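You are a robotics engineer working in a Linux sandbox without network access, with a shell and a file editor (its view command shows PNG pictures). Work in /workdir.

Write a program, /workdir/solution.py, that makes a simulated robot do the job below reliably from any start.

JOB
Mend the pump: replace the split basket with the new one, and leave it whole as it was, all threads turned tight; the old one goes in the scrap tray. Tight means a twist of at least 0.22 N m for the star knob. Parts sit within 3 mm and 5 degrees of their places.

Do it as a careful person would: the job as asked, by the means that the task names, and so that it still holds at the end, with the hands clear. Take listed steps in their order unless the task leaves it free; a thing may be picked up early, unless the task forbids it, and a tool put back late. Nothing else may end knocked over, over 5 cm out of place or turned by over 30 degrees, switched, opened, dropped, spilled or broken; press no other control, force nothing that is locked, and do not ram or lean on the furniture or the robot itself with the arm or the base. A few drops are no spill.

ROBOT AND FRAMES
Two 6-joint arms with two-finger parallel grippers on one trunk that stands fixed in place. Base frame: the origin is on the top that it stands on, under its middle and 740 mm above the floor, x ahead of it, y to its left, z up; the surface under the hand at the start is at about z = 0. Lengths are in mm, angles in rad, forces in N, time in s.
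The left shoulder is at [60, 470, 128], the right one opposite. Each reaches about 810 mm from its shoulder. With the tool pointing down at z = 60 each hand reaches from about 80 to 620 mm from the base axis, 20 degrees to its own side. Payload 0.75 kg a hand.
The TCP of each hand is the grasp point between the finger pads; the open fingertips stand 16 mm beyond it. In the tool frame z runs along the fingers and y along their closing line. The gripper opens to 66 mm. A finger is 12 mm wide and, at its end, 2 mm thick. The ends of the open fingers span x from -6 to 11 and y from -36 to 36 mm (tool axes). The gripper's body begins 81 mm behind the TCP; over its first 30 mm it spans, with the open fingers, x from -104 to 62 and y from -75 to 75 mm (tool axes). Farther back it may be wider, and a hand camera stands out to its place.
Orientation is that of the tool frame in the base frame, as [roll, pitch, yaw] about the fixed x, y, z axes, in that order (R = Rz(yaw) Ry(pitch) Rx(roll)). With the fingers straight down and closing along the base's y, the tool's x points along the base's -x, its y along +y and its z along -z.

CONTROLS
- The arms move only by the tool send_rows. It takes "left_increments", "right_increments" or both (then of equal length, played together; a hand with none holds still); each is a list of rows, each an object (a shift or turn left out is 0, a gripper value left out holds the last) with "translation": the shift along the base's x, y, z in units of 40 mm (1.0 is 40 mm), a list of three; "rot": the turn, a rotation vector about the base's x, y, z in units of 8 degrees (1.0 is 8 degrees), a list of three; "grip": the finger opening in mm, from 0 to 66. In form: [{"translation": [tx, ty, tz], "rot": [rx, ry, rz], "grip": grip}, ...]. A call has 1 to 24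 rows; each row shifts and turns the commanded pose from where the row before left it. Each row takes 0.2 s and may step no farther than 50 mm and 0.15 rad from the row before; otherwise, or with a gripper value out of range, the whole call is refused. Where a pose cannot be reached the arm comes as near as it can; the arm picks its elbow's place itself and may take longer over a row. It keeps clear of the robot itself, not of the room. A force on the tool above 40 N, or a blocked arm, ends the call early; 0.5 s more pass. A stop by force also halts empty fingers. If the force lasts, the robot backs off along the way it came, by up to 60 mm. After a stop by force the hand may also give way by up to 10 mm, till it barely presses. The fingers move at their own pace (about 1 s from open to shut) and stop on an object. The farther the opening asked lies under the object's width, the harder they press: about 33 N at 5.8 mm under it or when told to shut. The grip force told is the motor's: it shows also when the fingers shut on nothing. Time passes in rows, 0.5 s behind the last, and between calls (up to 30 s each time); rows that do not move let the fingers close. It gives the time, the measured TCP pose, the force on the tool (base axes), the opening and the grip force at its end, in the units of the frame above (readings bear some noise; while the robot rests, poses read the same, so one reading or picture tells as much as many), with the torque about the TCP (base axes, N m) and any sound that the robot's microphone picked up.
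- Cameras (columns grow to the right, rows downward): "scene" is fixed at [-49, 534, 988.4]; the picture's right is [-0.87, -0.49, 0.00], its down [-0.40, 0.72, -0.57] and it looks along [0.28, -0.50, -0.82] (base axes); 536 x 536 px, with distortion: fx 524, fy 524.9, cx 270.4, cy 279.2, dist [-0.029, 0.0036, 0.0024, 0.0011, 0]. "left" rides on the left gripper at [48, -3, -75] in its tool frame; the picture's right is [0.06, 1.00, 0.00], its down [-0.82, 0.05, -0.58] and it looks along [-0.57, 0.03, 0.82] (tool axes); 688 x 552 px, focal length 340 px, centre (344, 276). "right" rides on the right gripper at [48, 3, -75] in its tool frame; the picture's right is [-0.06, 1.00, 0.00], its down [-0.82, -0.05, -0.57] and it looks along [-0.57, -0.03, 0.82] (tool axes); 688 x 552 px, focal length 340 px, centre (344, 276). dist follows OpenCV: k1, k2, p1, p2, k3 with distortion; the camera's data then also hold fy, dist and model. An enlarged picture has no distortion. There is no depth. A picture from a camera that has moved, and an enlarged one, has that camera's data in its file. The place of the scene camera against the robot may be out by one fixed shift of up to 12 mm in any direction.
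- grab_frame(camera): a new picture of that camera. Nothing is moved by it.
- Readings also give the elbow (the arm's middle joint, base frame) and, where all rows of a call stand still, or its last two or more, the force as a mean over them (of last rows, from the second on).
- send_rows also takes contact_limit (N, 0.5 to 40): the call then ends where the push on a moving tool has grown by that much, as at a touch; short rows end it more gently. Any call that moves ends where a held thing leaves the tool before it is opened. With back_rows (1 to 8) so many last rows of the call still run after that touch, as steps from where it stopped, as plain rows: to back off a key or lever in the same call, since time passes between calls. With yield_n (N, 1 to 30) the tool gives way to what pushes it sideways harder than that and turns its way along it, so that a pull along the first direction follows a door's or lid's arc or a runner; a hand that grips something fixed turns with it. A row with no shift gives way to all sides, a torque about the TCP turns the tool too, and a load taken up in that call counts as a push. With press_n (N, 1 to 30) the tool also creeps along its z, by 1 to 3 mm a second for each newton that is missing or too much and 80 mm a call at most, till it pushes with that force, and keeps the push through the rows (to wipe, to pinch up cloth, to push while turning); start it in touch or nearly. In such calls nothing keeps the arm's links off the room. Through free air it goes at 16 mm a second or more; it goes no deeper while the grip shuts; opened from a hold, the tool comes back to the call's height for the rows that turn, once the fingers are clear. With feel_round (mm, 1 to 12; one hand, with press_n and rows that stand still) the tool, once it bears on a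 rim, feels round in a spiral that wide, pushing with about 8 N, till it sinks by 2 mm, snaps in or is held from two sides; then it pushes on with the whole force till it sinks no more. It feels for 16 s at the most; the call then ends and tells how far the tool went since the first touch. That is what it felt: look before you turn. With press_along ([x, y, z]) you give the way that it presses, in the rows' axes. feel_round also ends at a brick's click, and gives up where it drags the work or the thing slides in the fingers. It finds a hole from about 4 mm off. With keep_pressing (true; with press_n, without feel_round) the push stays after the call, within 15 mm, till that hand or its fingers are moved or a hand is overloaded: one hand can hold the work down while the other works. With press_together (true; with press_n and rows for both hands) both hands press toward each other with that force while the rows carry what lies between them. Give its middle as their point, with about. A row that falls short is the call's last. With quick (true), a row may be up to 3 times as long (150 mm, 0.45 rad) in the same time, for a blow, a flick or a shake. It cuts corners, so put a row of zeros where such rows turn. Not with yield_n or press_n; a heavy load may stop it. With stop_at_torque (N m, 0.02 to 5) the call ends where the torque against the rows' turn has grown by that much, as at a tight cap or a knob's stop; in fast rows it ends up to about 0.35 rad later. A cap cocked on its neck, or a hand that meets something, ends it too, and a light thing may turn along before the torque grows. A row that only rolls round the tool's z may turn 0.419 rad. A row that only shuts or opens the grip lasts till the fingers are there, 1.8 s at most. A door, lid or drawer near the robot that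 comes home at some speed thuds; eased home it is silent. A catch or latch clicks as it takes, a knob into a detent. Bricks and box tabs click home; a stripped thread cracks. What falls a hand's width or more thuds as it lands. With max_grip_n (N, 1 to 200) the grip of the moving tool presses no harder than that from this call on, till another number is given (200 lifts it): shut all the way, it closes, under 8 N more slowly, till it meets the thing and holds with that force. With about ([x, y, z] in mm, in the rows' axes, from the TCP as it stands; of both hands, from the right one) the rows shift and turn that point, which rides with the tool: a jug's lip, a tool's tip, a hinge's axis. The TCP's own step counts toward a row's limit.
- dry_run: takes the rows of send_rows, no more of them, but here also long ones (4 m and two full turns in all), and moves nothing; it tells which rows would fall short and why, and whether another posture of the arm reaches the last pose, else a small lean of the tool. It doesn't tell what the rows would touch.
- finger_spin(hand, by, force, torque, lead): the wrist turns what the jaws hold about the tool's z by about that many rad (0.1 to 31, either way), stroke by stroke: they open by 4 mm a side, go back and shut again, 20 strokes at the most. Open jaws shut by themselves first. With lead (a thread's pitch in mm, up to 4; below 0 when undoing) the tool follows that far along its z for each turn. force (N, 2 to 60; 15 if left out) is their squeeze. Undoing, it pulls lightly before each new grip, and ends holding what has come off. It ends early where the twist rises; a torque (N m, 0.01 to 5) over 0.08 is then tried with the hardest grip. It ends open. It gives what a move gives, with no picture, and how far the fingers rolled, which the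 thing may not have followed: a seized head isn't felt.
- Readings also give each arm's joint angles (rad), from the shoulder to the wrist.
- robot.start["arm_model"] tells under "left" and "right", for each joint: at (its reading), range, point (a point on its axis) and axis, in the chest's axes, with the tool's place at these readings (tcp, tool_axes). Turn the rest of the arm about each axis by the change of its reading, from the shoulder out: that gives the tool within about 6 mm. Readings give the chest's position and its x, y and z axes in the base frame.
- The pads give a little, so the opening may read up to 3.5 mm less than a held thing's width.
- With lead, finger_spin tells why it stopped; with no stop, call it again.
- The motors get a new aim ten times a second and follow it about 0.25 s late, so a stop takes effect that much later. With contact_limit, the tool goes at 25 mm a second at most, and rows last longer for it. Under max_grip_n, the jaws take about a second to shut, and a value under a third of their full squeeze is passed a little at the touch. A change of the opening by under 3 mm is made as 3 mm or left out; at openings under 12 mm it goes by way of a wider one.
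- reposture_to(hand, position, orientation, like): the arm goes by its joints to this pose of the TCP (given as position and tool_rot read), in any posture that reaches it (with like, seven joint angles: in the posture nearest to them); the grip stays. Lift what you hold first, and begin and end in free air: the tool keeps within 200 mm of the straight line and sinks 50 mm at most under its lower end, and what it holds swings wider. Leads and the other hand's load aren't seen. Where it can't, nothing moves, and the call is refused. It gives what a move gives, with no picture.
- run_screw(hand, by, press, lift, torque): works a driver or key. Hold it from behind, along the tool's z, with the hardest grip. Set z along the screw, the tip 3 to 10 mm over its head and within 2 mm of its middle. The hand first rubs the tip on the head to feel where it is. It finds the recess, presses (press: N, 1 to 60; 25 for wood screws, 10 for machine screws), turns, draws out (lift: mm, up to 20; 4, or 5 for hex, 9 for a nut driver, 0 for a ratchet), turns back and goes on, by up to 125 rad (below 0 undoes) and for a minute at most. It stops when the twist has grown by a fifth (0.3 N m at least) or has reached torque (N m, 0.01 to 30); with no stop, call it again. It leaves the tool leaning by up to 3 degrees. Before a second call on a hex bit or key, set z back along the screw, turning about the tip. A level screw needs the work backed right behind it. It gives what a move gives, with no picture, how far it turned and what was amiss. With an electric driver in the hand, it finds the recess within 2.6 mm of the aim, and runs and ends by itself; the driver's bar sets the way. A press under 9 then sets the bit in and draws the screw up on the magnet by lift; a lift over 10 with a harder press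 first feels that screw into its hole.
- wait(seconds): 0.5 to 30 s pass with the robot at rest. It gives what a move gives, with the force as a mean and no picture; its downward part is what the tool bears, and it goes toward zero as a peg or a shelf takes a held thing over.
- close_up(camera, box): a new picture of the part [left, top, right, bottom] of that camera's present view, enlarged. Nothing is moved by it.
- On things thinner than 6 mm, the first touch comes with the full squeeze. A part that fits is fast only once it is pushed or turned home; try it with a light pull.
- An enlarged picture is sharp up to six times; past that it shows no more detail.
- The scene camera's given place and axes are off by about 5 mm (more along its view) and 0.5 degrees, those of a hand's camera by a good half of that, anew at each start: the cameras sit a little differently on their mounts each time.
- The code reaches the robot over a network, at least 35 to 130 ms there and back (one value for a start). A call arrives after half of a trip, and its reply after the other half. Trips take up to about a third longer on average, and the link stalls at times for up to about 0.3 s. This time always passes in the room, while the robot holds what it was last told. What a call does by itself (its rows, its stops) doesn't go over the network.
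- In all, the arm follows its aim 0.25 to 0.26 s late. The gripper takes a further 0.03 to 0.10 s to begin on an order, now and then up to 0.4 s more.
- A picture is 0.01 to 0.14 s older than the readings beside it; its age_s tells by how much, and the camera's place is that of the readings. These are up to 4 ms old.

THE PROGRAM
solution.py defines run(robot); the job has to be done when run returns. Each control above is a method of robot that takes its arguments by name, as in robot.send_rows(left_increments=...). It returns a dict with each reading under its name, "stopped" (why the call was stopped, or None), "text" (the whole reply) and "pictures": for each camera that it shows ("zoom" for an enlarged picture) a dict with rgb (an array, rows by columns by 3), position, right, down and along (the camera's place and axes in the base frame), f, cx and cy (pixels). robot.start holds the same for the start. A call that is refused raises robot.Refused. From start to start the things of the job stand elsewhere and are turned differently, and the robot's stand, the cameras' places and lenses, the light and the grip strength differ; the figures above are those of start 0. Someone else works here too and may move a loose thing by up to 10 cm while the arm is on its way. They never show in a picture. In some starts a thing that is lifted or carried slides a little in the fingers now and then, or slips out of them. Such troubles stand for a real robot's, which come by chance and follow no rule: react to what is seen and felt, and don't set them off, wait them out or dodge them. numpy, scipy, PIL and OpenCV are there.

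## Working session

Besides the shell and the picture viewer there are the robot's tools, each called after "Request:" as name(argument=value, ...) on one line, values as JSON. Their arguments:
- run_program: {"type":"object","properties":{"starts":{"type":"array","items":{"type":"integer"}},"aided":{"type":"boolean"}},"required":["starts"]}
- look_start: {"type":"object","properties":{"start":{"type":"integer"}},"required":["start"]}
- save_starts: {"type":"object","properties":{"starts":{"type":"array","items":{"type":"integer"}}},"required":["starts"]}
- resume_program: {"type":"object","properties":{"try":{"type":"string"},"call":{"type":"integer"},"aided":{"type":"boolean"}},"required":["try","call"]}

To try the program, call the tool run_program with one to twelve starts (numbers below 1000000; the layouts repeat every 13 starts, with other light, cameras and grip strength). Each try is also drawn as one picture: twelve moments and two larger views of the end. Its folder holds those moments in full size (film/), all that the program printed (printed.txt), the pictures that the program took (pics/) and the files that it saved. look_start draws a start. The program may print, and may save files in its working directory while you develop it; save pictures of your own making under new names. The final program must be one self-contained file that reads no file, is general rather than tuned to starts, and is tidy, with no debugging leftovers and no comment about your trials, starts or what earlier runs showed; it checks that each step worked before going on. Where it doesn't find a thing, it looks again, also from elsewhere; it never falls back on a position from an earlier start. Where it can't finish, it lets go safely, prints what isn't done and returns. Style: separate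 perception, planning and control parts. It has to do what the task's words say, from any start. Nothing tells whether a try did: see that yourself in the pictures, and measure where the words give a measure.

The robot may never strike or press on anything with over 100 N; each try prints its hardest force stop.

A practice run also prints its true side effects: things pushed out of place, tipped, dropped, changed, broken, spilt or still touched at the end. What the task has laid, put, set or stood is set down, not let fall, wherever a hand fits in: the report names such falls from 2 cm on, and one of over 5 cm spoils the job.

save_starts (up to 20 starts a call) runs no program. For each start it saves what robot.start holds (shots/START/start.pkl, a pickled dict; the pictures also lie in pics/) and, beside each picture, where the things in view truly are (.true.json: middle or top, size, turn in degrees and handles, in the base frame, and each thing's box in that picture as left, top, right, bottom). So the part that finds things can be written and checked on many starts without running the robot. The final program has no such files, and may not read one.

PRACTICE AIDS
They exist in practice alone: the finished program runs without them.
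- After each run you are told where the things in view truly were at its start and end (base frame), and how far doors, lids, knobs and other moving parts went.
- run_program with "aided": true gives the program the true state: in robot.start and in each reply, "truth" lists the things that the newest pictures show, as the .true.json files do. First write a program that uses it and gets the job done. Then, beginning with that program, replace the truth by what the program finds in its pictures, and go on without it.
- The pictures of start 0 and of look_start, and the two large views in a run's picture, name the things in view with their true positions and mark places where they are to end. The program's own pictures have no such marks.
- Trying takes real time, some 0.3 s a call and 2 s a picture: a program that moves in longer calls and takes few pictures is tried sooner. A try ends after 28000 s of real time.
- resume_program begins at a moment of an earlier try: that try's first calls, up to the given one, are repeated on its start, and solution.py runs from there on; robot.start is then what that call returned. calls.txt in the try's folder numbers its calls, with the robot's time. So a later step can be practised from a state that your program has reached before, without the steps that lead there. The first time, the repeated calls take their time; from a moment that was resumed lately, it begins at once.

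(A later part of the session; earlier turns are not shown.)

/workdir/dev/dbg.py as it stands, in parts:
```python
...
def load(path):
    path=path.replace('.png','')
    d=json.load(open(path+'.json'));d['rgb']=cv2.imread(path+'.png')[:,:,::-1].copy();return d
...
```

```bash
cd /workdir && cat src/h_plan.py
```

```text
# =============================================================================
# Planning: holds, places and routes.  A hold is a part's pose in the tool's frame.
# =============================================================================

APPROACH = 35.0     # the straight way into a grasp, along the fingers
MARGIN = 25.0       # what the hand keeps clear of things by, where it can
LEAST_GAP = 10.0
SPACING, LEAST_SPACING = 28.0, 14.0     # between things on the table
LEAST_EASE = 0.3
LEAST_SWING = 45 * DEG
CAMERA = np.array([48.0, 0.0, -75.0])   # about where it sits, in the tool's frame
ANYWHERE, SEAT, TRAY_PLACE = "table", "seat", "tray"


@lru_cache
def hand_points(opening):
    """Points on the fingers, the gripper's body and the wrist, in the tool's frame."""
    shape = box((-30, -75, -125), (30, 75, -81)) + box((-104, -35, -135), (70, 35, -81)) + cylinder(42, -230, -125)
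    shape += box((35, -25, -81), (70, 25, -62))
    for low_x, high_x, thick, low_z, high_z in ((-6, 11, 4, 4, 16), (-15, 16, 17, -20, 4), (-29, 21, 36, -81, -20)):
        shape += box((low_x, opening / 2, low_z), (high_x, opening / 2 + thick, high_z))
        shape += box((low_x, -opening / 2 - thick, low_z), (high_x, -opening / 2, high_z))
    return shape.skin(26)


def opening_for(part):
    return part.width + 17


def pad_of(kind):
    """The point of the tool that takes a part's handle; a knob's is on the wrist's axis."""
    return np.array([0.0 if kind is STAR_KNOB else 2.5, 0.0, kind.depth])


def grasp_of(kind, frame, axes):
    """The tool pose, with these axes, that takes a part at frame by its handle."""
    return pose(transform(frame, UP * kind.handle) - axes @ pad_of(kind), axes)


def hold_for(kind, heading, tilt):
    return inverse(grasp_of(kind, np.eye(4), pointing(heading, tilt)))


def usual_holds(part, outward, on_pump):
    """Holds on a standing part; outward is the heading, in its frame, away from the arm."""
    on_stud = on_pump and part.kind is STAR_KNOB
    turns = (0,) if on_stud else (0, -30, 30, -60, 60, -90, 90)
    headings = (0.0, math.pi) if part.flat else [outward + turn * DEG for turn in turns]
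    tilts = range(0, 41, 2 if on_stud else 4)
    return [hold_for(part.kind, heading, tilt * DEG) for heading in headings for tilt in tilts]


def lowest(kind, frame):
    return transform(frame, kind.whole.skin(8))[:, 2].min()


def drawn_back(part, frame, holds):
    """Holds on a fallen part, each as deep as the hand stays clear of the part and of what it lies on."""
    hand, floor = hand_points(opening_for(part)), lowest(part.kind, frame)
    for deepest in holds:
        depths = [shifted(deepest, UP * back) for back in range(0, 15 - part.kind.depth, 3)]
        yield from [hold for hold in depths if transform(frame @ inverse(hold), hand)[:, 2].min() > floor + 1.5
                    and part.kind.whole.gap(within(hold, hand)).min() > 0][:1]


def rescue_holds(part, frame):
    """Holds from all round on the handle of a fallen part."""
    steps = int(np.clip(lean_of(frame) / DEG + 24, 40, 176) / 8)
    headings = (0.0, math.pi) if part.flat else bearing(-frame[2, :3]) + np.arange(12) * TURN / 12
    offsets = (0, -32, 32, -64, 64) if part.kind is CLAMP_BAR else (0,)
    return drawn_back(part, frame, [hold_for(part.kind, heading, step * 8 * DEG) @ pose((offset, 0, 0))
                                    for heading, step, offset in product(headings, range(-steps, steps + 1), offsets)])


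def pinches(part, frame):
    """Holds that serve only to shift a fallen part: any way across a knob, or on the rim of a lying basket."""
    tools = []
    if part.kind is STAR_KNOB:
        turns = [pointing(heading * DEG, tilt * DEG) for heading in range(0, 360, 15) for tilt in range(0, 49, 8)]
        tools = [pose(transform(frame, part.kind.middle) - axes @ pad_of(part.kind), axes) for axes in turns]
    elif part.rolls:
        for turn, roll in product(range(-24, 25, 8), (-90, 90)):
            rim = frame @ upright(0, 0, 98, bearing(frame[2, :3]) + turn * DEG)
            tools.append(rim @ pose((61, 0, 0), turn_y(-90 * DEG) @ turn_z(roll * DEG)))
    return drawn_back(part, frame, [inverse(tool) @ frame for tool in tools])


def tilt_of(hold):
    """How far the fingers lean from the held part's axis."""
    return math.acos(np.clip(-hold[2, 2], -1, 1))


def stance(kind, hold):
    """How a held part meets the table at the origin: upright, or leaning as far as it takes to keep the hand up."""
    body, behind = hand_points(kind.width), upright(0, 0, 0, -bearing(-hold[2, :3]))
    for lean in range(0, 121, 4):
        frame = inverse(behind) @ kind.resting(-lean) @ behind if lean else np.eye(4)
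        if transform(frame @ inverse(hold), body[body[:, 2] < -30])[:, 2].min() > LEAST_GAP + 2:
            break
    return frame


def backed(tool, distance=APPROACH):
    return shifted(tool, -distance * tool[:3, 2])


def level_axes(tool):
    """Upright axes with y under the fingers' closing line."""
    return turn_z(bearing(tool[:3, 1]) - TURN / 4)


def hangs_straight(axes):
    return -axes[2, 2] > math.cos(3 * DEG)


def lift_for(part, on_pump):
    """How far a part goes straight up from its place before it is free."""
    if not on_pump:
        return 60.0 if part.kind is STRAINER_BASKET else 40.0
    return (RIM_Z + 28 if part.kind is STRAINER_BASKET else STUD_TOP + 13) - part.seat[2, 3]


@dataclass
class Carry:
    """A way to take a part: with which arm, how held, to which goal, and to which spot if it is to change hands."""
    cost: float
    side: str
    hold: np.ndarray
    goal: str
    relay: np.ndarray = None


class Planner:
    def __init__(self, world, chains):
        self.world, self.chains, self.spacing = world, chains, SPACING

    # --- single poses ---

    def rest_pose(self, side, swing=0.0, radius=240.0):
        """Up and out of the way, swung by so much toward the middle."""
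        shoulder = self.chains[side].shoulder
        heading = -math.copysign(swing, shoulder[1])
        return pose(shoulder * (1, 1, 0) + turn_z(heading) @ (radius, 0, 345), pointing(heading, 5 * DEG))

    def gaps(self, side, q, cloud, obstacles):
        """How far the forearm, and a cloud of points, stay off the obstacles and off the unknown areas."""
        forearm = self.chains[side].forearm(q)
        return np.array([min(gap(cloud).min(), gap(forearm).min() - ARM_RADIUS)
                         for gap in (obstacles.gap, self.world.table.clearance)])

    def look_poses(self, side, point, distance):
        """Poses from which the hand's camera sees point past the fingers, from about that far, best first."""
        chain, things = self.chains[side], self.world.things()
        heading, obstacles, hidden = bearing(point - chain.shoulder), things + NO_GO, []
        ray = np.array([-math.sin(15 * DEG), 0, math.cos(15 * DEG)])
        halo = np.array([(0, 0, 0), (1, 0, 0), (-1, 0, 0), (0, 1, 0), (0, -1, 0)]) * (25 if point[2] < RIM_Z else 0)
        for turn, farther in product((0, 90, -90, 150, -150), (0, 50, 100, 160, -50)):
            for tilt in range(0, 61, 5):
                axes = pointing(heading + turn * DEG, tilt * DEG)
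                tool = pose(point - axes @ (CAMERA + (distance + farther) * ray), axes)
                cloud = transform(tool, hand_points(OPEN))
                if chain.ease(tool) > 0.6 and self.gaps(side, chain.angles(tool), cloud, obstacles).min() > MARGIN:
                    share = things.hides(transform(tool, CAMERA), point + (halo - 45 * ray) @ axes.T).mean()
                    if share:
                        hidden.append((share, tool))
                    else:
                        yield tool
                    break
        yield from (tool for _, tool in sorted(hidden, key=lambda option: option[0]))

    def raised(self, side, tool, rise):
        """The tool pose so much higher, leaning outward as far as its reach demands, or None."""
        chain = self.chains[side]
        axis = np.cross(tool[:3, 3] - chain.shoulder, UP)
        for lean in range(0, 31, 5):
            higher = nudge(np.r_[UP * rise, axis / length(axis) * lean * DEG], tool[:3, 3]) @ tool
            if chain.ease(higher) > LEAST_EASE:
                return higher
        return None

    def swing(self, side, frame, axes):
        """How far the tool can turn either way, from these axes, about a knob on its stud."""
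        if hangs_straight(axes):
            return 2.6
        top = levelled(frame, KNOB_Z + THREAD)
        for turn in range(80, 0, -5):
            ends = [grasp_of(STAR_KNOB, top, turn_z(s * turn * DEG) @ axes) for s in (-1, 1)]
            if all(self.chains[side].ease(end) > 0.55 for end in ends):
                return turn * DEG
        return 0.0

    # --- holds and places ---

    def strain(self, side, part, frame, hold, on_pump, obstacles):
        """How awkward it is to have a part so held at frame, or None; less need be spared once it is in the hand."""
        chain, tool, held = self.chains[side], frame @ inverse(hold), self.world.frame_of(part) is None
        ease = min(chain.ease(t) for t in (tool, shifted(tool, UP * lift_for(part, on_pump)), backed(tool)))
        if ease < (0 if held else LEAST_EASE):
            return None
        if on_pump and part.kind is STAR_KNOB and not held and self.swing(side, frame, tool[:3, :3]) < LEAST_SWING:
            return None
        hand = hand_points(opening_for(part))
        points, tips, q = transform(tool, hand), hand[:, 2] >= -30, chain.angles(tool)
        gap, leeway = self.gaps(side, q, points[~tips], obstacles)
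        gap = min(gap, obstacles.gap(points[tips]).min() + LEAST_GAP * part.fallen, points[~tips, 2].min(),
                  PUMP.gap(within(self.world.pump, points[~tips])).min())
        if gap < (4 if held else LEAST_GAP):
            return None
        hard_to_retake = held and not on_pump and (gap < LEAST_GAP + 4 or ease < LEAST_EASE)
        return (14 * (1 - ease) + 3 * abs(q[5]) + 6 * abs(q[3]) + max(0.0, MARGIN - gap) + max(0.0, MARGIN - leeway)
                + 60 * hard_to_retake)

    def obstacles_for(self, part, on_pump):
        """What the whole hand has to keep clear of at a part; on the pump, the fingertips may come near that."""
        return NO_GO + (self.world.loose([part]) if on_pump else self.world.things(part))

    def holds(self, side, part, frame, on_pump, on_fallen=rescue_holds):
        """The holds in which an arm can take a part at frame, as (cost, hold), best first."""
        obstacles, outward = self.obstacles_for(part, on_pump), bearing(frame[:3, 3] - self.chains[side].shoulder)
        found = []
        for hold in on_fallen(part, frame) if part.fallen else usual_holds(part, outward - yaw_of(frame), on_pump):
            strain = self.strain(side, part, frame, hold, on_pump, obstacles)
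            if strain is not None:
                tilt = max(tilt_of(hold), tilt_of(frame @ inverse(hold))) / DEG
                offset = length(transform(hold, UP * part.kind.handle) - pad_of(part.kind))
                found.append((strain + tilt * (2 if part.kind is STAR_KNOB else 0.7) + 0.4 * offset, hold))
        return sorted(found, key=lambda option: option[0])

    def facing(self, side, position, hold, turns):
        """Frames at position in which the hand points outward, but for the turns (degrees)."""
        outward = bearing(position - self.chains[side].shoulder) - bearing(-hold[0, :3])
        return [upright(*position, outward + turn * DEG) for turn in turns]

    def spots(self, side, part):
        """Bare places on the table for a part, as (cost, position), its berth and then the best first."""
        world, radius = self.world, np.abs(part.kind.shape.edges[:, :2]).max()
        reach = 0.5 * radius if part.kind is CLAMP_BAR else radius
        places = world.table.grid[::5, ::5].reshape(-1, 3)
        room = np.minimum(world.table.room(places), world.taken(part).gap(places + UP * 10) - 15) - reach
        out = np.linalg.norm((places - self.chains[side].shoulder)[:, :2], axis=1)
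        excess = [(70 - room) / 2.5, (120 - places[:, 0]) / 8, (places[:, 0] - world.table.front - 40) / 5,
                  (np.abs(places[:, 1]) - 430) / 12, (130 - ROBOT.gap(places + UP * 150)) / 4,
                  (130 - world.table.clearance(places)) / 4]
        from_pump = np.linalg.norm(places - world.pump[:3, 3], axis=1)
        cost = np.abs(out - 360) / 12 + from_pump / 60 + np.maximum(excess, 0).sum(0)
        order = [i for i in np.argsort(cost) if room[i] > self.spacing - 14 and 190 < out[i] < 640]
        return ([] if part.berth is None else [(0.0, part.berth[:3, 3])]) + [(cost[i], places[i]) for i in order]

    def with_room(self, part, frames):
        """Those of the frames, all at one spot, at which a part stands on bare table, clear of everything else."""
        skin = part.kind.shape.skin() * (1, 1, 0)
        points = np.array([transform(frame, skin) for frame in frames])
        kept = part.berth is not None and length((frames[0] - part.berth)[:2, 3]) < 1
        free = self.world.taken(part).gap(points + UP * 10).min(1) > (LEAST_SPACING if kept else self.spacing)
        free &= self.world.table.room(points).min(1) > (4 if kept else 12)
        return [frame for frame, is_free in zip(frames, free) if is_free]

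    def places(self, side, part, hold, goal):
        """Where a held part can go, as (cost, frame), best first."""
        world, kind = self.world, part.kind
        obstacles = self.obstacles_for(part, goal == SEAT)
        if goal == SEAT:
            seat = world.pump @ part.seat
            if kind is STAR_KNOB:
                groups = [[(0.0, frame) for frame in self.facing(side, seat[:3, 3], hold, (0,))]]
            else:
                turns, cost = ((0, 180), 4.0) if kind.flat else (range(0, 360, 30), 25.0)
                groups = [[(cost if turn else 0.0, seat @ upright(0, 0, 0, turn * DEG)) for turn in turns]]
        elif goal == TRAY_PLACE:
            groups = [[(abs(x) + abs(y), frame) for x in (0, -12, 12) for y in (0, -12, 12) for frame in
                       self.facing(side, transform(world.tray.frame, (x, y, TRAY_FLOOR)), hold, range(-90, 91, 30))]]
        else:
            if world.old.mount is not None:
                obstacles += BASKET.placed(world.tray.frame)
            standing = stance(kind, hold)
            groups = ([(cost, frame @ standing) for frame in
                       self.with_room(part, self.facing(side, spot, hold, range(-90, 91, 30)))]
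                      for cost, spot in self.spots(side, part)[:150])
        found = []
        for group in groups:
            strains = [(cost, frame, self.strain(side, part, frame, hold, goal == SEAT, obstacles))
                       for cost, frame in group]
            found += [(cost + strain, frame) for cost, frame, strain in strains if strain is not None]
            if len(found) > 25:
                break
        return sorted(found, key=lambda option: option[0])

    def direct(self, part, frame, on_pump, goal, sides):
        """The best way to bring a part from frame to goal in one hold, or None."""
        best, most = None, 2 if goal == ANYWHERE and not part.fallen else None
        for side in sides:
            for cost, hold in self.holds(side, part, frame, on_pump)[:most]:
                if best is not None and cost >= best.cost:
                    break
                places = self.places(side, part, hold, goal)
                if places:
                    total = cost + places[0][0] * (0.5 if goal == ANYWHERE else 1.0)
                    if best is None or total < best.cost:
                        best = Carry(total, side, hold, goal)
        return best

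    def carry(self, part, goal):
        """The best way to bring a part to goal, or None; one that has fallen or changes hands goes by the table."""
        frame, on_pump, goal = self.world.frame_of(part), part.mount is not None, ANYWHERE if part.fallen else goal
        best = self.direct(part, frame, on_pump, goal, self.chains)
        if best is None and part.fallen:
            ways = (way for side in self.chains for way in self.relays(part, frame, False, side, side, goal))
            return next(ways, None)
        if goal == ANYWHERE or (best is not None and best.cost < 55):
            return best
        end = self.world.pump @ part.seat if goal == SEAT else self.world.tray.frame
        for second in self.chains:
            if self.direct(part, end, goal == SEAT, goal, [second]) is None:
                continue
            for first in self.chains:
                for relay in islice(self.relays(part, frame, on_pump, first, second, goal), 6):
                    if best is None or relay.cost < best.cost:
                        best = relay
                    if relay.cost < 70:
                        break
        return best

    def relays(self, part, frame, on_pump, first, second, goal):
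        """Ways for one arm to bring a part to a spot from which the second can take it to goal."""
        holds, obstacles = self.holds(first, part, frame, on_pump, pinches)[:8], self.obstacles_for(part, False)
        foot = transform(frame, part.kind.middle) * (1, 1, 0) + UP * lowest(part.kind, frame)
        attitude = shifted(frame, -foot) if part.fallen else np.eye(4)
        shoulders = np.array([self.chains[side].shoulder for side in (first, second)])
        spots = sorted(self.spots(first, part), key=lambda s: s[0] / 4 + max(400, *map(length, s[1] - shoulders)) / 10)
        for _, spot in spots[:40 if holds else 0]:
            for place in self.with_room(part, [upright(*spot, turn * DEG) for turn in range(0, 360, 30)]):
                place = place @ attitude
                strains = [(cost, hold, self.strain(first, part, place, hold, False, obstacles))
                           for cost, hold in holds]
                ways = [(cost + strain, hold) for cost, hold, strain in strains if strain is not None]
                onward = self.direct(part, place, False, goal, [second]) if ways else None
                if onward is not None:
                    cost, hold = min(ways, key=lambda way: way[0])
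                    yield Carry(30 + max(cost, onward.cost), first, hold, ANYWHERE, place)
                    break

    def keep_berths(self):
        """Keep places on the table for what changes hands or comes off; tells whether there is room for all."""
        world = self.world
        for part in world.parts:
            part.berth = None
        parked = [(part, ANYWHERE) for part in [world.lid, world.bar] + world.knobs]
        for part, goal in [(world.old, TRAY_PLACE), (world.new, SEAT)] + parked:
            way = self.carry(part, goal)
            if way is None:
                return False
            part.berth = self.places(way.side, part, way.hold, goal)[0][1] if goal == ANYWHERE else way.relay
        return True

    # --- routes ---

    def route(self, side, start, goal, points, obstacles):
        """Tool poses between which the arm can go by its joints from start to goal, or None.

        points are those of the hand and its load, in the tool's frame.
        """
        chain = self.chains[side]

        def gaps(q):
            """From the known things and from the unknown areas; and where the tool is."""
            tool = chain.tool(q)
            cloud = transform(tool, points)
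            room = self.gaps(side, q, cloud, obstacles)
            return np.minimum(room, (min(cloud[:, 2].min() + 8, chain.elbow_room(q)), np.inf)), tool[:3, 3]

        nodes = [start, goal]
        for end in (start, goal):
            nodes += [self.raised(side, end, rise) for rise in (40, 90, 150, 220, 300) if end[2, 3] + rise < 520]
            for rise in (0, 70):
                nodes += [self.raised(side, shifted(end, turn_z(turn * DEG) @ (100, 0, 0)), rise)
                          for turn in range(0, 360, 45)]
        nodes = [node for node in nodes if node is not None]
        postures = np.array([chain.angles(node) for node in nodes])
        ends = [gaps(q) for q in postures[:2]]

        def toll(q):
            """What it costs to pass through a posture that comes near things."""
            room, place = gaps(q)
            near_ends = [at_end - (1.5, 6) + 0.3 * length(place - end) for at_end, end in ends]
            due = np.min([(MARGIN, MARGIN)] + near_ends, axis=0)
            return np.inf if room[0] < min(due[0], LEAST_GAP) else np.maximum(due - room, 0) @ (300, 150)

        lengths = np.linalg.norm((postures[:, None] - postures) * [400, 450, 350, 100, 150, 30], axis=-1) + 60
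        costs, checked = lengths + [toll(q) for q in postures], set()
        while True:
            before = dijkstra(costs, indices=0, return_predecessors=True)[1]
            if before[1] < 0:
                return None
            order = [1]
            while order[0] != 0:
                order.insert(0, before[order[0]])
            legs = [leg for leg in zip(order, order[1:]) if leg not in checked]
            if not legs:
                return [nodes[i] for i in order[1:]]
            a, b = legs[0]
            costs[a, b] += max(map(toll, np.linspace(postures[a], postures[b], 3 + int(lengths[a, b] / 22))[1:-1]))
            checked.add((a, b))
```

```bash
cd /workdir && ls runs/042_start213 && wc -l runs/042_start213/notes.txt && grep -n "" runs/042_start213/notes.txt | sed -n '1,5p' | cut -c1-220; cat dev/go.py
```

```text
calls.txt
ck
drives.pkl
film
film.png
fits.pkl
log.pkl
notes.txt
pics
printed.txt
solution.py
596 runs/042_start213/notes.txt
1:   1    WATCH star knob [101. -32. 237.] -> [268. -16. 237.] -85.0 0
2:   2   swept left 1 p [283.1 386.  345.3] [-2.5 -1.9  0.3 -0.2 -0.2  0.1] F [0.9, -0.7, 1.9] tw 0.04 w 66.1 0.0
3:   3  calibrate left True [ 41.1  -2.7 -71. ]
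4:   4   swept left 1 p [300.4 470.5 344. ] [ 0.3  0.5 -1.   0.   0.5 -0.1] F [-0.4, -0.7, -2.8] tw 0.02 w 66.1 0.0
5:   6   swept right 1 p [ 282.8 -388.4  346.7] [-2.8 -0.5  1.7  0.  -0.3 -0.1] F [0.8, 0.7, 1.5] tw 0.00 w 66.1 0.0
_view=Arm.view
def view(s):
    if time.time()-T0>4200: raise Failure('dev: out of real time')
    return _view(s)
Arm.view=view
def main(R): whole(fresh(R))
```

```bash
cd /workdir && awk '$1>=418 && $1<=470' runs/042_start213/notes.txt | cut -c1-200; cat runs/042_start213/printed.txt | tail; ls runs/042_start213/ck
```

```text
 418    swept right 2 p [269.7 -21.6 275.9] [-1.3 -1.5  2.4  0.3 -0.1  0.3] F [0.5, 0.5, -0.1] tw 0.00 w 37.4 32.9
 419    # fit_on right
 420      fit part 0.90/59 [ 0.1  0.   0.1  0.1 -0.3 -0.3] pic 100
 420     held star knob [270.2 -20.6 262.6 -39.1   0.6] true [([377.0, 4.0, 15.0], -78.0, 0), ([267.0, -18.0, 263.0], -39.0, 0)] hold [ 2.6  0.1 26.7]
 420      match right (1.5, 0.5) 0.92/87 [-0.1 -0.2  0.2  0.   0.  -0. ] pic 100
 420     ->  [187.9 -27.5   0.  -84.4   0. ] err [ 3.2  0.8  0.1 -0.2 -2.3 -0.3]
 420     settled p [269.6 -21.6 275.9] [-1.4 -1.3 -0.   0.4 -0.4  0. ] F [0.5, 0.5, -0.1] tw 0.00 w 37.4 32.9
 422      fit part 0.95/59 [ 0.7  1.1  0.   3.6 -2.5 -0.2] pic 101
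 422     held star knob [271.4 -20.2 245.2 -39.2   3.8] true [([377.0, 4.0, 15.0], -78.0, 0), ([268.0, -17.0, 246.0], -39.0, 4)] hold [ 1.3 -0.1 26.9]
 422      match right (1.5, 0.5) 0.99/74 [ 0.6  0.  -0.2  0.1 -0.  -0.1] pic 101
 422     ->  [188.2 -27.7   0.  -84.5   0. ] err [ 3.2  0.8 -0.1 -0.2 -2.3 -0.2]
 425     settled p [272.2 -20.6 262.2] [ 0.3 -0.5 -1.3  0.1 -0.   0.1] F [-0.6, -3.0, -2.0] tw -0.00 w 37.4 32.6
 428     lowered 2.6 p [271.3 -21.1 260. ] [-0.6 -1.1  2.6  0.8 -0.4 -0.2] F [-2.5, -4.9, -3.6] tw -0.02 w 37.4 33.1
 428     settled p [271.3 -21.1 260. ] [-0.6 -1.1 -0.   0.8 -0.4 -0.2] F [-2.5, -4.9, -3.6] tw -0.02 w 37.4 33.1
 430      fit part 0.95/60 [ 0.6  1.1 -0.3  3.1 -1.6 -0.1] pic 102
 430     held star knob [273.4 -19.2 251.6 -39.2   3.5] true [([377.0, 4.0, 15.0], -78.0, 0), ([270.0, -17.0, 252.0], -39.0, 4)] hold [ 0.  -0.1 27.2]
 430      match right (1.5, 0.5) 0.97/80 [ 0.5  0.3  0.2  0.1 -0.  -0. ] pic 102
 430     ->  [188.6 -27.6   0.  -84.5   0. ] err [ 2.8  1.1 -0.3 -0.3 -2.3 -0.5]
 432     settled p [272.2 -18.4 265.1] [-0.8 -0.1  1.3  0.1 -0.3  0.2] F [0.3, 0.5, 0.0] tw 0.00 w 37.4 32.4
 436     lowered 0.8 p [271.9 -19.  258.5] [-1.1 -0.6  0.8  1.  -0.3  0.2] F [-2.4, -3.0, -5.5] tw -0.03 w 37.4 32.6
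 437     stroke 0.60 -> 0.59 False z230.4 p [271.9 -19.6 259.8] [-0.3  0.1  3.4 -0.3  0.9  0. ] F [-0.5, 0.2, 0.8] tw 0.02 w 37.4 33.1
 439      clasp p [271.7 -19.8 261. ]  F [2.4, 4.3, 2.9] tw -0.02 w 38.3 4.9
 440       WATCH star knob [268. -17. 271.] -> [265. -23. 260.] -74.0 1
 442       WATCH star knob [377.   4.  15.] -> [273. -73.  15.] -65.0 178
 442     comes_off False p [267.2 -27.6 273.7]  F [2.6, 4.2, 1.3] tw -0.01 w 55.4 0.0
 442     # reach right
 444       swept right 1 p [269.1 -23.8 288.6] [-0.7  0.9 -2.4 -0.2  0.2  0.2] F [0.6, -0.5, -1.4] tw -0.03 w 55.4 0.1
 445        match right (1.5, 0.5) 0.62/156 [-0.3  0.1 -0.   0.1 -0.   0.1] pic 103
 445       ->  [188.2 -27.7   0.  -84.5   0. ] err [ 3.   1.   0.  -0.2 -2.2 -0.5]
 445       fit part 0.32/84 [ 0.6  0.5 -0.  -0.   0.  19.8] pic 103
 445       !! Mishap see_closely the star knob is not where it was
 445   # EMPTY HAND
 447   # TRACK star knob
 447    # find pump
 448     swept right 1 p [175.6 -72.9 367.1] [ 1.2  2.4 -3.  -0.3  0.   0.2] F [1.4, 6.0, 4.7] tw 0.01 w 66.1 0.1
 449      match right (1.5, 0.5) 0.89/270 [-0.1  0.4 -0.3  0.1 -0.   0.2] pic 104
 449     ->  [188.1 -27.7   0.  -84.3   0. ] err [ 3.8  0.6  0.2  0.2 -2.  -0.8]
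 449    pump [188.1 -27.7   0.  -84.3   0. ] true [([184.0, -24.0, 184.0], -84.0, 0)] [([192.0, -97.0, 117.0], -85.0, 0)]
 449    # SEARCH star knob
 450     swept right 1 p [244.5 -77.3 257.9] [ 0.5  1.4 -0.5 -0.1  0.1 -0.3] F [0.1, 0.3, -1.4] tw -0.02 w 66.1 0.0
 451     sightings [271.9 -19.6   0. ] 250 pic 105 
 452      swept right 1 p [ 299.2 -469.1  348.3] [-0.9  0.9  3.3  0.1 -0.4  0.2] F [-0.9, -0.7, -2.7] tw -0.01 w 66.1 0.0
 453     sightings [200.   0.   0.] 520 pic 106 0.98/121 [ 376.5   -3.7   28.4 -139.1   56. ] | 0.84/64 [371.8  -4.5  26.8 -75.4  57. ] | 0.82/51 [ 373.3   -4.8   24.3 -118.6   90.3]
 454      swept right 1 p [ 300.3 -114.1  231.6] [ 0.7  2.8 -2.  -0.6  0.5  0. ] F [0.3, -0.1, -0.8] tw -0.01 w 66.1 0.0
 455      sightings [376.5  -3.7  28.4] 100 pic 107 0.82/17 [278.5 -74.   13.7 176.9 173.9] | 0.64/28 [278.6 -72.9  14.5 -92.4  57.4] | 0.53/43 [276.  -75.7  11.6 -25.9  87. ]
 455      fit free 0.88/17 [-0.2 -0.2  1.4 -0.8  1.3 -0.4] pic 107
 455      fit free 0.00/29 [ 0.2  0.2 -0.1  0.  -0.1 -1. ] pic 107
 455      fit free 0.52/42 [-0.   0.3 -0.4 -0.9 -0.7 -0.9] pic 107
 455      fit free 0.50/62 [-0.1 -0.1 -0.1 -0.4 -0.3  0.7] pic 107
 455      fit free 0.51/39 [ -1.2   1.3   0.3  -0.7 -10.9   3.5] pic 107
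 455      fit free 0.59/29 [-2.6  0.3 -0.9 -4.6  0.1  1.1] pic 107
 455     INSPECT False 0.00 mount
 455     star knob believed [271.7 -19.3 236.4 -84.3   0. ] true [([377.0, 4.0, 15.0], -78.0, 0), ([274.0, -73.0, 15.0], -64.0, 180)]
 456       swept right 1 p [ 301.4 -471.3  351.8] [ 1.3 -1.3  6.8  0.1 -0.5  0.3] F [1.3, 0.0, 3.2] tw 0.04 w 66.1 0.1
 457      swept left 2 p [327.7  64.1 148.6] [ 1.8 -1.3  0.2 -0.3 -0.1  0.2] F [2.0, -1.9, 0.3] tw -0.00 w 25.8 0.1
 458      sightings [371.8  -4.5  26.8] 100 pic 108 0.75/133 [277.5 -75.1  17.8 175.5 178.1] | 0.62/140 [277.5 -73.3   4.2  55.7   0.5] | 0.61/108 [ 279.   -97.4    1.1 -141.7  170.7]
 458      fit free 0.75/132 [ 0.   0.1  0.1 -0.  -0.1  0.3] pic 108
 458      fit free 0.63/137 [-0.  -0.8 -0.7 -0.3 -0.1  0.2] pic 108
 458      fit free 0.74/132 [-1.6 21.9 16.4  3.6  8.6 17.1] pic 108
 458      fit free 0.59/146 [  1.8   3.1   3.9  -5.5 -18.9   9.6] pic 108
 458      fit free 0.52/146 [ 0.2  0.9  0.8 -0.2 -0.1  2.5] pic 108
 458      fit free 0.51/140 [-0.   0.6  0.5  0.5  0.3 -0.3] pic 108
 458     INSPECT True 0.75 fallen
 458     star knob believed [277.5 -75.   17.9 175.8 178.1] true [([377.0, 4.0, 15.0], -78.0, 0), ([274.0, -73.0, 15.0], -64.0, 180)]
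 458   star knob believed [277.5 -75.   17.9 175.8 178.1] true [([377.0, 4.0, 15.0], -78.0, 0), ([274.0, -73.0, 15.0], -64.0, 180)]
 459     # find pump
 460       swept left 2 p [298.4 469.  345.6] [-1.7 -1.   0.6 -0.1 -0.4 -0. ] F [0.3, -0.7, 0.8] tw 0.04 w 25.8 0.0
 461      swept right 1 p [173.  -71.8 369.8] [-1.3  3.5 -0.3 -0.1  0.1  0.1] F [0.2, 4.6, 4.7] tw -0.02 w 66.1 0.1
 462       match right (1.5, 0.5) 0.92/269 [-0.3  0.5 -0.5  0.1  0.   0.1] pic 110
 462      ->  [188.  -27.5   0.  -84.2   0. ] err [ 3.7  0.6  0.2  0.3 -2.  -0.9]
 462     pump [188.  -27.5   0.  -84.2   0. ] true [([184.0, -24.0, 184.0], -84.0, 0)] [([192.0, -97.0, 117.0], -85.0, 0)]
 462     # find star knob
 463       swept right 1 p [ 299.3 -471.4  349.8] [-0.8 -1.4  4.8  0.1 -0.4 -0.1] F [-2.4, 0.4, -2.8] tw -0.02 w 66.1 0.0
 464      swept left 1 p [329.8  75.2 205.2] [-0.4 -0.3  3.  -0.3 -0.1  0.1] F [0.0, -0.9, 0.0] tw -0.03 w 25.8 0.1
 465       match left (12, 5) 0.89/89 [ 0.5 -1.   0.7 -0.1 -0.1 -0. ] pic 111
 465      ->  [381.6   0.2   0.  -78.3   0. ] err [-0.3 -6.1  3.2 -2.6  1.8  2.9]
 465     star knob believed [381.6   0.2  13.4 -78.3   0. ] true [([377.0, 4.0, 15.0], -78.0, 0), ([274.0, -73.0, 15.0], -64.0, 180)]
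 465     # find split basket
 466      swept left 1 p [372.5 207.  320.4] [-0.4 -0.2 -2.2  0.2  0.3  0.2] F [0.6, -0.3, -0.3] tw -0.04 w 25.8 0.0
 467      match left (12, 5) 0.99/157 [ 0.7  1.1  0.4  0.1 -0.1 -0.1] pic 112
 467       match left (12, 5) 0.99/157 [ 0.7  1.1  0.4  0.1 -0.1 -0.1] pic 112
 467      ->  [405.2 181.4   4.  -39.5   0. ] err [-0.2 -6.2  2.  -2.5  0.5  2.1]
 467     split basket believed [405.2 181.4  67.  -39.5   0. ] true [([401.0, 184.0, 68.0], -40.0, 0)]
 467     # find scrap tray
 468      swept left 1 p [331.2 244.1 378.9] [ 1.4 -2.2  0.9 -0.2 -0.2 -0. ] F [3.9, -3.1, 5.5] tw 0.02 w 25.8 0.0
 469       match left (12, 5) 0.94/65 [-0.1  0.2 -0.3 -0.   0.1  0.3] pic 113
 469      ->  [403.7 185.1   0.    0.4   0. ] err [-0.4 -6.1  2.  -2.4  0.4  1.7]
 469     scrap tray believed [403.7 185.1  17.5   0.4   0. ] true [([400.0, 185.0, 4.0], -90.0, None), ([400.0, 185.0, 18.0], -90.0, 0)]
 470      swept left 1 p [140.6 244.3 347.8] [-1.5 -0.2  2.8 -0.4  0.   0. ] F [0.9, -1.0, 0.4] tw -0.03 w 25.8 0.0
While bringing the star knob to the seat: the star knob is not where it was.
FAILED no hand can bring the star knob to the seat
real 1287 steps left 2
0048_star_knob_table.pkl
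0150_star_knob_table.pkl
0208_clamp_bar_table.pkl
0236_strainer_lid_table.pkl
0265_split_basket_tray.pkl
0302_new_basket_seat.pkl
0335_strainer_lid_seat.pkl
0363_clamp_bar_seat.pkl
0403_star_knob_seat.pkl
0445_mishap.pkl
0487_failed.pkl
0487_mishap.pkl
0488_end.pkl
```

```bash
cd /workdir && cat > /tmp/l.py <<'E'
import pickle,sys,numpy as np
run=sys.argv[1]; a,b=int(sys.argv[2]),int(sys.argv[3])
log=pickle.load(open(f'runs/{run}/log.pkl','rb'))
print(type(log),len(log)); e=log[a]; print(type(e), [type(x) for x in e] if isinstance(e,(list,tuple)) else e.keys())
E
python3 /tmp/l.py 042_start213 436 442; sed -n '436,446p' runs/042_start213/calls.txt | cut -c1-400; ls dev
```

```text
<class 'list'> 488
<class 'tuple'> [<class 'int'>, <class 'str'>, <class 'dict'>, <class 'dict'>]
436 964.0 s send_rows
437 965.4 s send_rows
438 966.8 s send_rows
439 968.1 s send_rows
440 970.9 s send_rows
441 973.2 s send_rows
442 974.2 s send_rows
443 975.1 s send_rows
444 977.6 s send_rows
445 977.7 s grab_frame
446 979.0 s send_rows
berths.py
bundle.py
cmpmap.py
dbg.py
drops.py
dv.py
ed.py
env.py
fv.py
go.py
inject.py
kin.py
ld.py
mc.py
old
plansim.py
pm.py
ps2.py
ps3.py
ps4.py
ps5.py
r1.py
raw.py
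rec1.py
rec2.py
remap.py
sc.py
st1.py
sum.py
sysid.py
t1.py
t2.py
t2.sh
tmap.py
umap.py
x.py
xlib.py
```

```bash
cd /workdir && cat > dev/lg.py <<'E'
import pickle,sys,numpy as np
run=sys.argv[1]; a,b=int(sys.argv[2]),int(sys.argv[3])
log=pickle.load(open(f'runs/{run}/log.pkl','rb'))
for n,name,args,rep in log:
    if a<=n<=b:
        side='left' if 'left_increments' in args or args.get('hand')=='left' or args.get('camera')=='left' else 'right'
        rows=args.get(side+'_increments',[])
        tot=np.sum([r.get('translation',[0,0,0]) for r in rows],axis=0)*40 if rows else 0
        print(n,name,side,len(rows),np.round(tot,1),{k:v for k,v in args.items() if 'incr' not in k},[r['grip'] for r in rows if 'grip' in r])
        if side+'_position' in rep: print('    ',rep[side+'_position'],rep[side+'_force'],rep[side+'_torque'],rep[side+'_gripper_width'],rep[side+'_finger_force'],rep.get('stopped'),rep[side+'_joint angles'])
        if len(sys.argv)>4:
            for t in rep.get('truth',[]) or []:
                if sys.argv[4] in t.get('name',''): print('      ',{k:v for k,v in t.items() if k not in('box',)})
E
python3 dev/lg.py 042_start213 432 443 knob | cut -c1-260
```

```text
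432 send_rows right 5 [-0.  0. -0.] {} []
     [269.9, -19.8, 265.5] [0.3, 0.5, 0.0] [0.02, 0.0, 0.0] 37.4 32.4 None [1.117, 0.674, 0.0, 0.414, 0.051, 2.066, -0.014]
       {'name': 'star knob', 'centre': [377.0, 4.0, 15.0], 'size': [40.0, 40.0, 29.0], 'yaw': -78.0, 'tilt': 0, 'foot_top_z': [0.0, 29.0]}
       {'name': 'star knob', 'centre': [269.0, -16.0, 252.0], 'size': [40.0, 40.0, 29.0], 'yaw': -39.0, 'tilt': 0, 'foot_top_z': [237.0, 267.0]}
433 send_rows right 4 [ 0.1  0.2 -2. ] {} []
     [270.0, -20.0, 262.1] [-2.2, -4.3, -4.2] [0.06, -0.04, -0.03] 37.4 32.8 None [1.114, 0.66, 0.0, 0.45, 0.058, 2.047, -0.009]
       {'name': 'star knob', 'centre': [377.0, 4.0, 15.0], 'size': [40.0, 40.0, 29.0], 'yaw': -78.0, 'tilt': 0, 'foot_top_z': [0.0, 29.0]}
       {'name': 'star knob', 'centre': [269.0, -16.0, 248.0], 'size': [40.0, 40.0, 29.0], 'yaw': -40.0, 'tilt': 3, 'foot_top_z': [233.0, 264.0]}
434 send_rows right 4 [ 0.   0.3 -2.9] {} []
     [269.7, -19.5, 259.3] [-3.5, -6.4, -3.6] [-0.01, 0.0, 0.01] 37.4 33.1 None [1.115, 0.646, 0.0, 0.489, 0.058, 2.023, -0.009]
       {'name': 'star knob', 'centre': [377.0, 4.0, 15.0], 'size': [40.0, 40.0, 29.0], 'yaw': -78.0, 'tilt': 0, 'foot_top_z': [0.0, 29.0]}
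       {'name': 'star knob', 'centre': [268.0, -16.0, 246.0], 'size': [40.0, 40.0, 29.0], 'yaw': -40.0, 'tilt': 0, 'foot_top_z': [231.0, 261.0]}
435 send_rows right 4 [ 0.   0.2 -2.9] {} []
     [269.5, -20.3, 258.5] [3.1, 6.2, 11.5] [-0.26, 0.09, -0.02] 37.4 32.9 None [1.114, 0.618, 0.0, 0.541, 0.059, 1.99, -0.014]
       {'name': 'star knob', 'centre': [377.0, 4.0, 15.0], 'size': [40.0, 40.0, 29.0], 'yaw': -78.0, 'tilt': 0, 'foot_top_z': [0.0, 29.0]}
       {'name': 'star knob', 'centre': [268.0, -17.0, 245.0], 'size': [40.0, 40.0, 29.0], 'yaw': -40.0, 'tilt': 1, 'foot_top_z': [230.0, 260.0]}
436 send_rows right 5 [-0.1  0.2 -2.9] {} []
     [269.3, -20.2, 259.0] [-2.4, -3.0, -5.5] [0.15, -0.1, -0.04] 37.4 32.6 None [1.114, 0.606, 0.0, 0.562, 0.059, 1.972, -0.016]
       {'name': 'star knob', 'centre': [377.0, 4.0, 15.0], 'size': [40.0, 40.0, 29.0], 'yaw': -78.0, 'tilt': 0, 'foot_top_z': [0.0, 29.0]}
       {'name': 'star knob', 'centre': [268.0, -17.0, 246.0], 'size': [40.0, 40.0, 29.0], 'yaw': -40.0, 'tilt': 0, 'foot_top_z': [231.0, 260.0]}
437 send_rows right 4 [0. 0. 0.] {'max_grip_n': 200, 'stop_at_torque': 0.42} [0.0]
     [269.3, -20.8, 260.3] [-0.5, 0.2, 0.8] [-0.05, 0.03, 0.02] 37.4 33.1 None [1.114, 0.618, 0.0, 0.536, 0.059, 1.993, 0.578]
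       {'name': 'star knob', 'centre': [377.0, 4.0, 15.0], 'size': [40.0, 40.0, 29.0], 'yaw': -78.0, 'tilt': 0, 'foot_top_z': [0.0, 29.0]}
       {'name': 'star knob', 'centre': [268.0, -17.0, 247.0], 'size': [40.0, 40.0, 29.0], 'yaw': -74.0, 'tilt': 1, 'foot_top_z': [232.0, 262.0]}
438 send_rows right 4 [-1.1 -1.4  6.6] {} []
     [269.2, -21.2, 261.6] [-2.6, -5.6, -4.4] [0.09, -0.09, 0.01] 37.4 32.5 None [1.114, 0.618, 0.0, 0.531, 0.059, 1.997, 0.579]
       {'name': 'star knob', 'centre': [377.0, 4.0, 15.0], 'size': [40.0, 40.0, 29.0], 'yaw': -78.0, 'tilt': 0, 'foot_top_z': [0.0, 29.0]}
       {'name': 'star knob', 'centre': [268.0, -17.0, 248.0], 'size': [40.0, 40.0, 29.0], 'yaw': -74.0, 'tilt': 1, 'foot_top_z': [233.0, 263.0]}
439 send_rows right 1 [0 0 0] {'max_grip_n': 2} [0.0]
     [269.2, -21.0, 261.5] [2.4, 4.3, 2.9] [-0.13, 0.06, -0.01] 38.3 4.9 None [1.114, 0.618, 0.0, 0.531, 0.059, 1.995, 0.579]
       {'name': 'star knob', 'centre': [377.0, 4.0, 15.0], 'size': [40.0, 40.0, 29.0], 'yaw': -78.0, 'tilt': 0, 'foot_top_z': [0.0, 29.0]}
       {'name': 'star knob', 'centre': [268.0, -17.0, 248.0], 'size': [40.0, 40.0, 29.0], 'yaw': -74.0, 'tilt': 1, 'foot_top_z': [233.0, 263.0]}
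440 send_rows right 11 [-3.5 -8.1 17.4] {} []
     [266.8, -26.5, 273.0] [3.1, 4.9, 1.5] [-0.13, 0.02, 0.01] 38.3 3.6 None [1.114, 0.689, 0.0, 0.356, 0.061, 2.131, 0.581]
       {'name': 'star knob', 'centre': [377.0, 4.0, 15.0], 'size': [40.0, 40.0, 29.0], 'yaw': -78.0, 'tilt': 0, 'foot_top_z': [0.0, 29.0]}
       {'name': 'star knob', 'centre': [265.0, -23.0, 260.0], 'size': [40.0, 40.0, 29.0], 'yaw': -74.0, 'tilt': 1, 'foot_top_z': [245.0, 275.0]}
441 send_rows right 9 [-1.2 -2.8  3.7] {} []
     [265.1, -28.9, 274.0] [1.7, 5.2, 0.7] [0.04, -0.03, 0.01] 38.3 2.9 None [1.115, 0.682, 0.0, 0.365, 0.058, 2.138, 0.585]
       {'name': 'star knob', 'centre': [377.0, 4.0, 15.0], 'size': [40.0, 40.0, 29.0], 'yaw': -78.0, 'tilt': 0, 'foot_top_z': [0.0, 29.0]}
       {'name': 'star knob', 'centre': [263.0, -25.0, 261.0], 'size': [40.0, 40.0, 29.0], 'yaw': -74.0, 'tilt': 1, 'foot_top_z': [246.0, 276.0]}
442 send_rows right 1 [0 0 0] {'max_grip_n': 200} [55.5]
     [265.0, -29.0, 274.2] [2.6, 4.2, 1.3] [0.01, -0.02, -0.01] 55.4 0.0 None [1.115, 0.681, 0.0, 0.365, 0.058, 2.138, 0.583]
       {'name': 'star knob', 'centre': [377.0, 4.0, 15.0], 'size': [40.0, 40.0, 29.0], 'yaw': -78.0, 'tilt': 0, 'foot_top_z': [0.0, 29.0]}
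       {'name': 'star knob', 'centre': [273.0, -73.0, 15.0], 'size': [40.0, 40.0, 29.0], 'yaw': -65.0, 'tilt': 178, 'foot_top_z': [0.0, 30.0]}
443 send_rows right 1 [0 0 0] {'max_grip_n': 200} [55.5]
     [265.0, -29.0, 274.4] [2.3, 4.0, 1.0] [0.02, -0.03, -0.03] 55.4 0.0 None [1.115, 0.681, 0.0, 0.367, 0.058, 2.138, 0.583]
       {'name': 'star knob', 'centre': [377.0, 4.0, 15.0], 'size': [40.0, 40.0, 29.0], 'yaw': -78.0, 'tilt': 0, 'foot_top_z': [0.0, 29.0]}
       {'name': 'star knob', 'centre': [274.0, -73.0, 15.0], 'size': [40.0, 40.0, 29.0], 'yaw': -64.0, 'tilt': 180, 'foot_top_z': [0.0, 29.0]}
```

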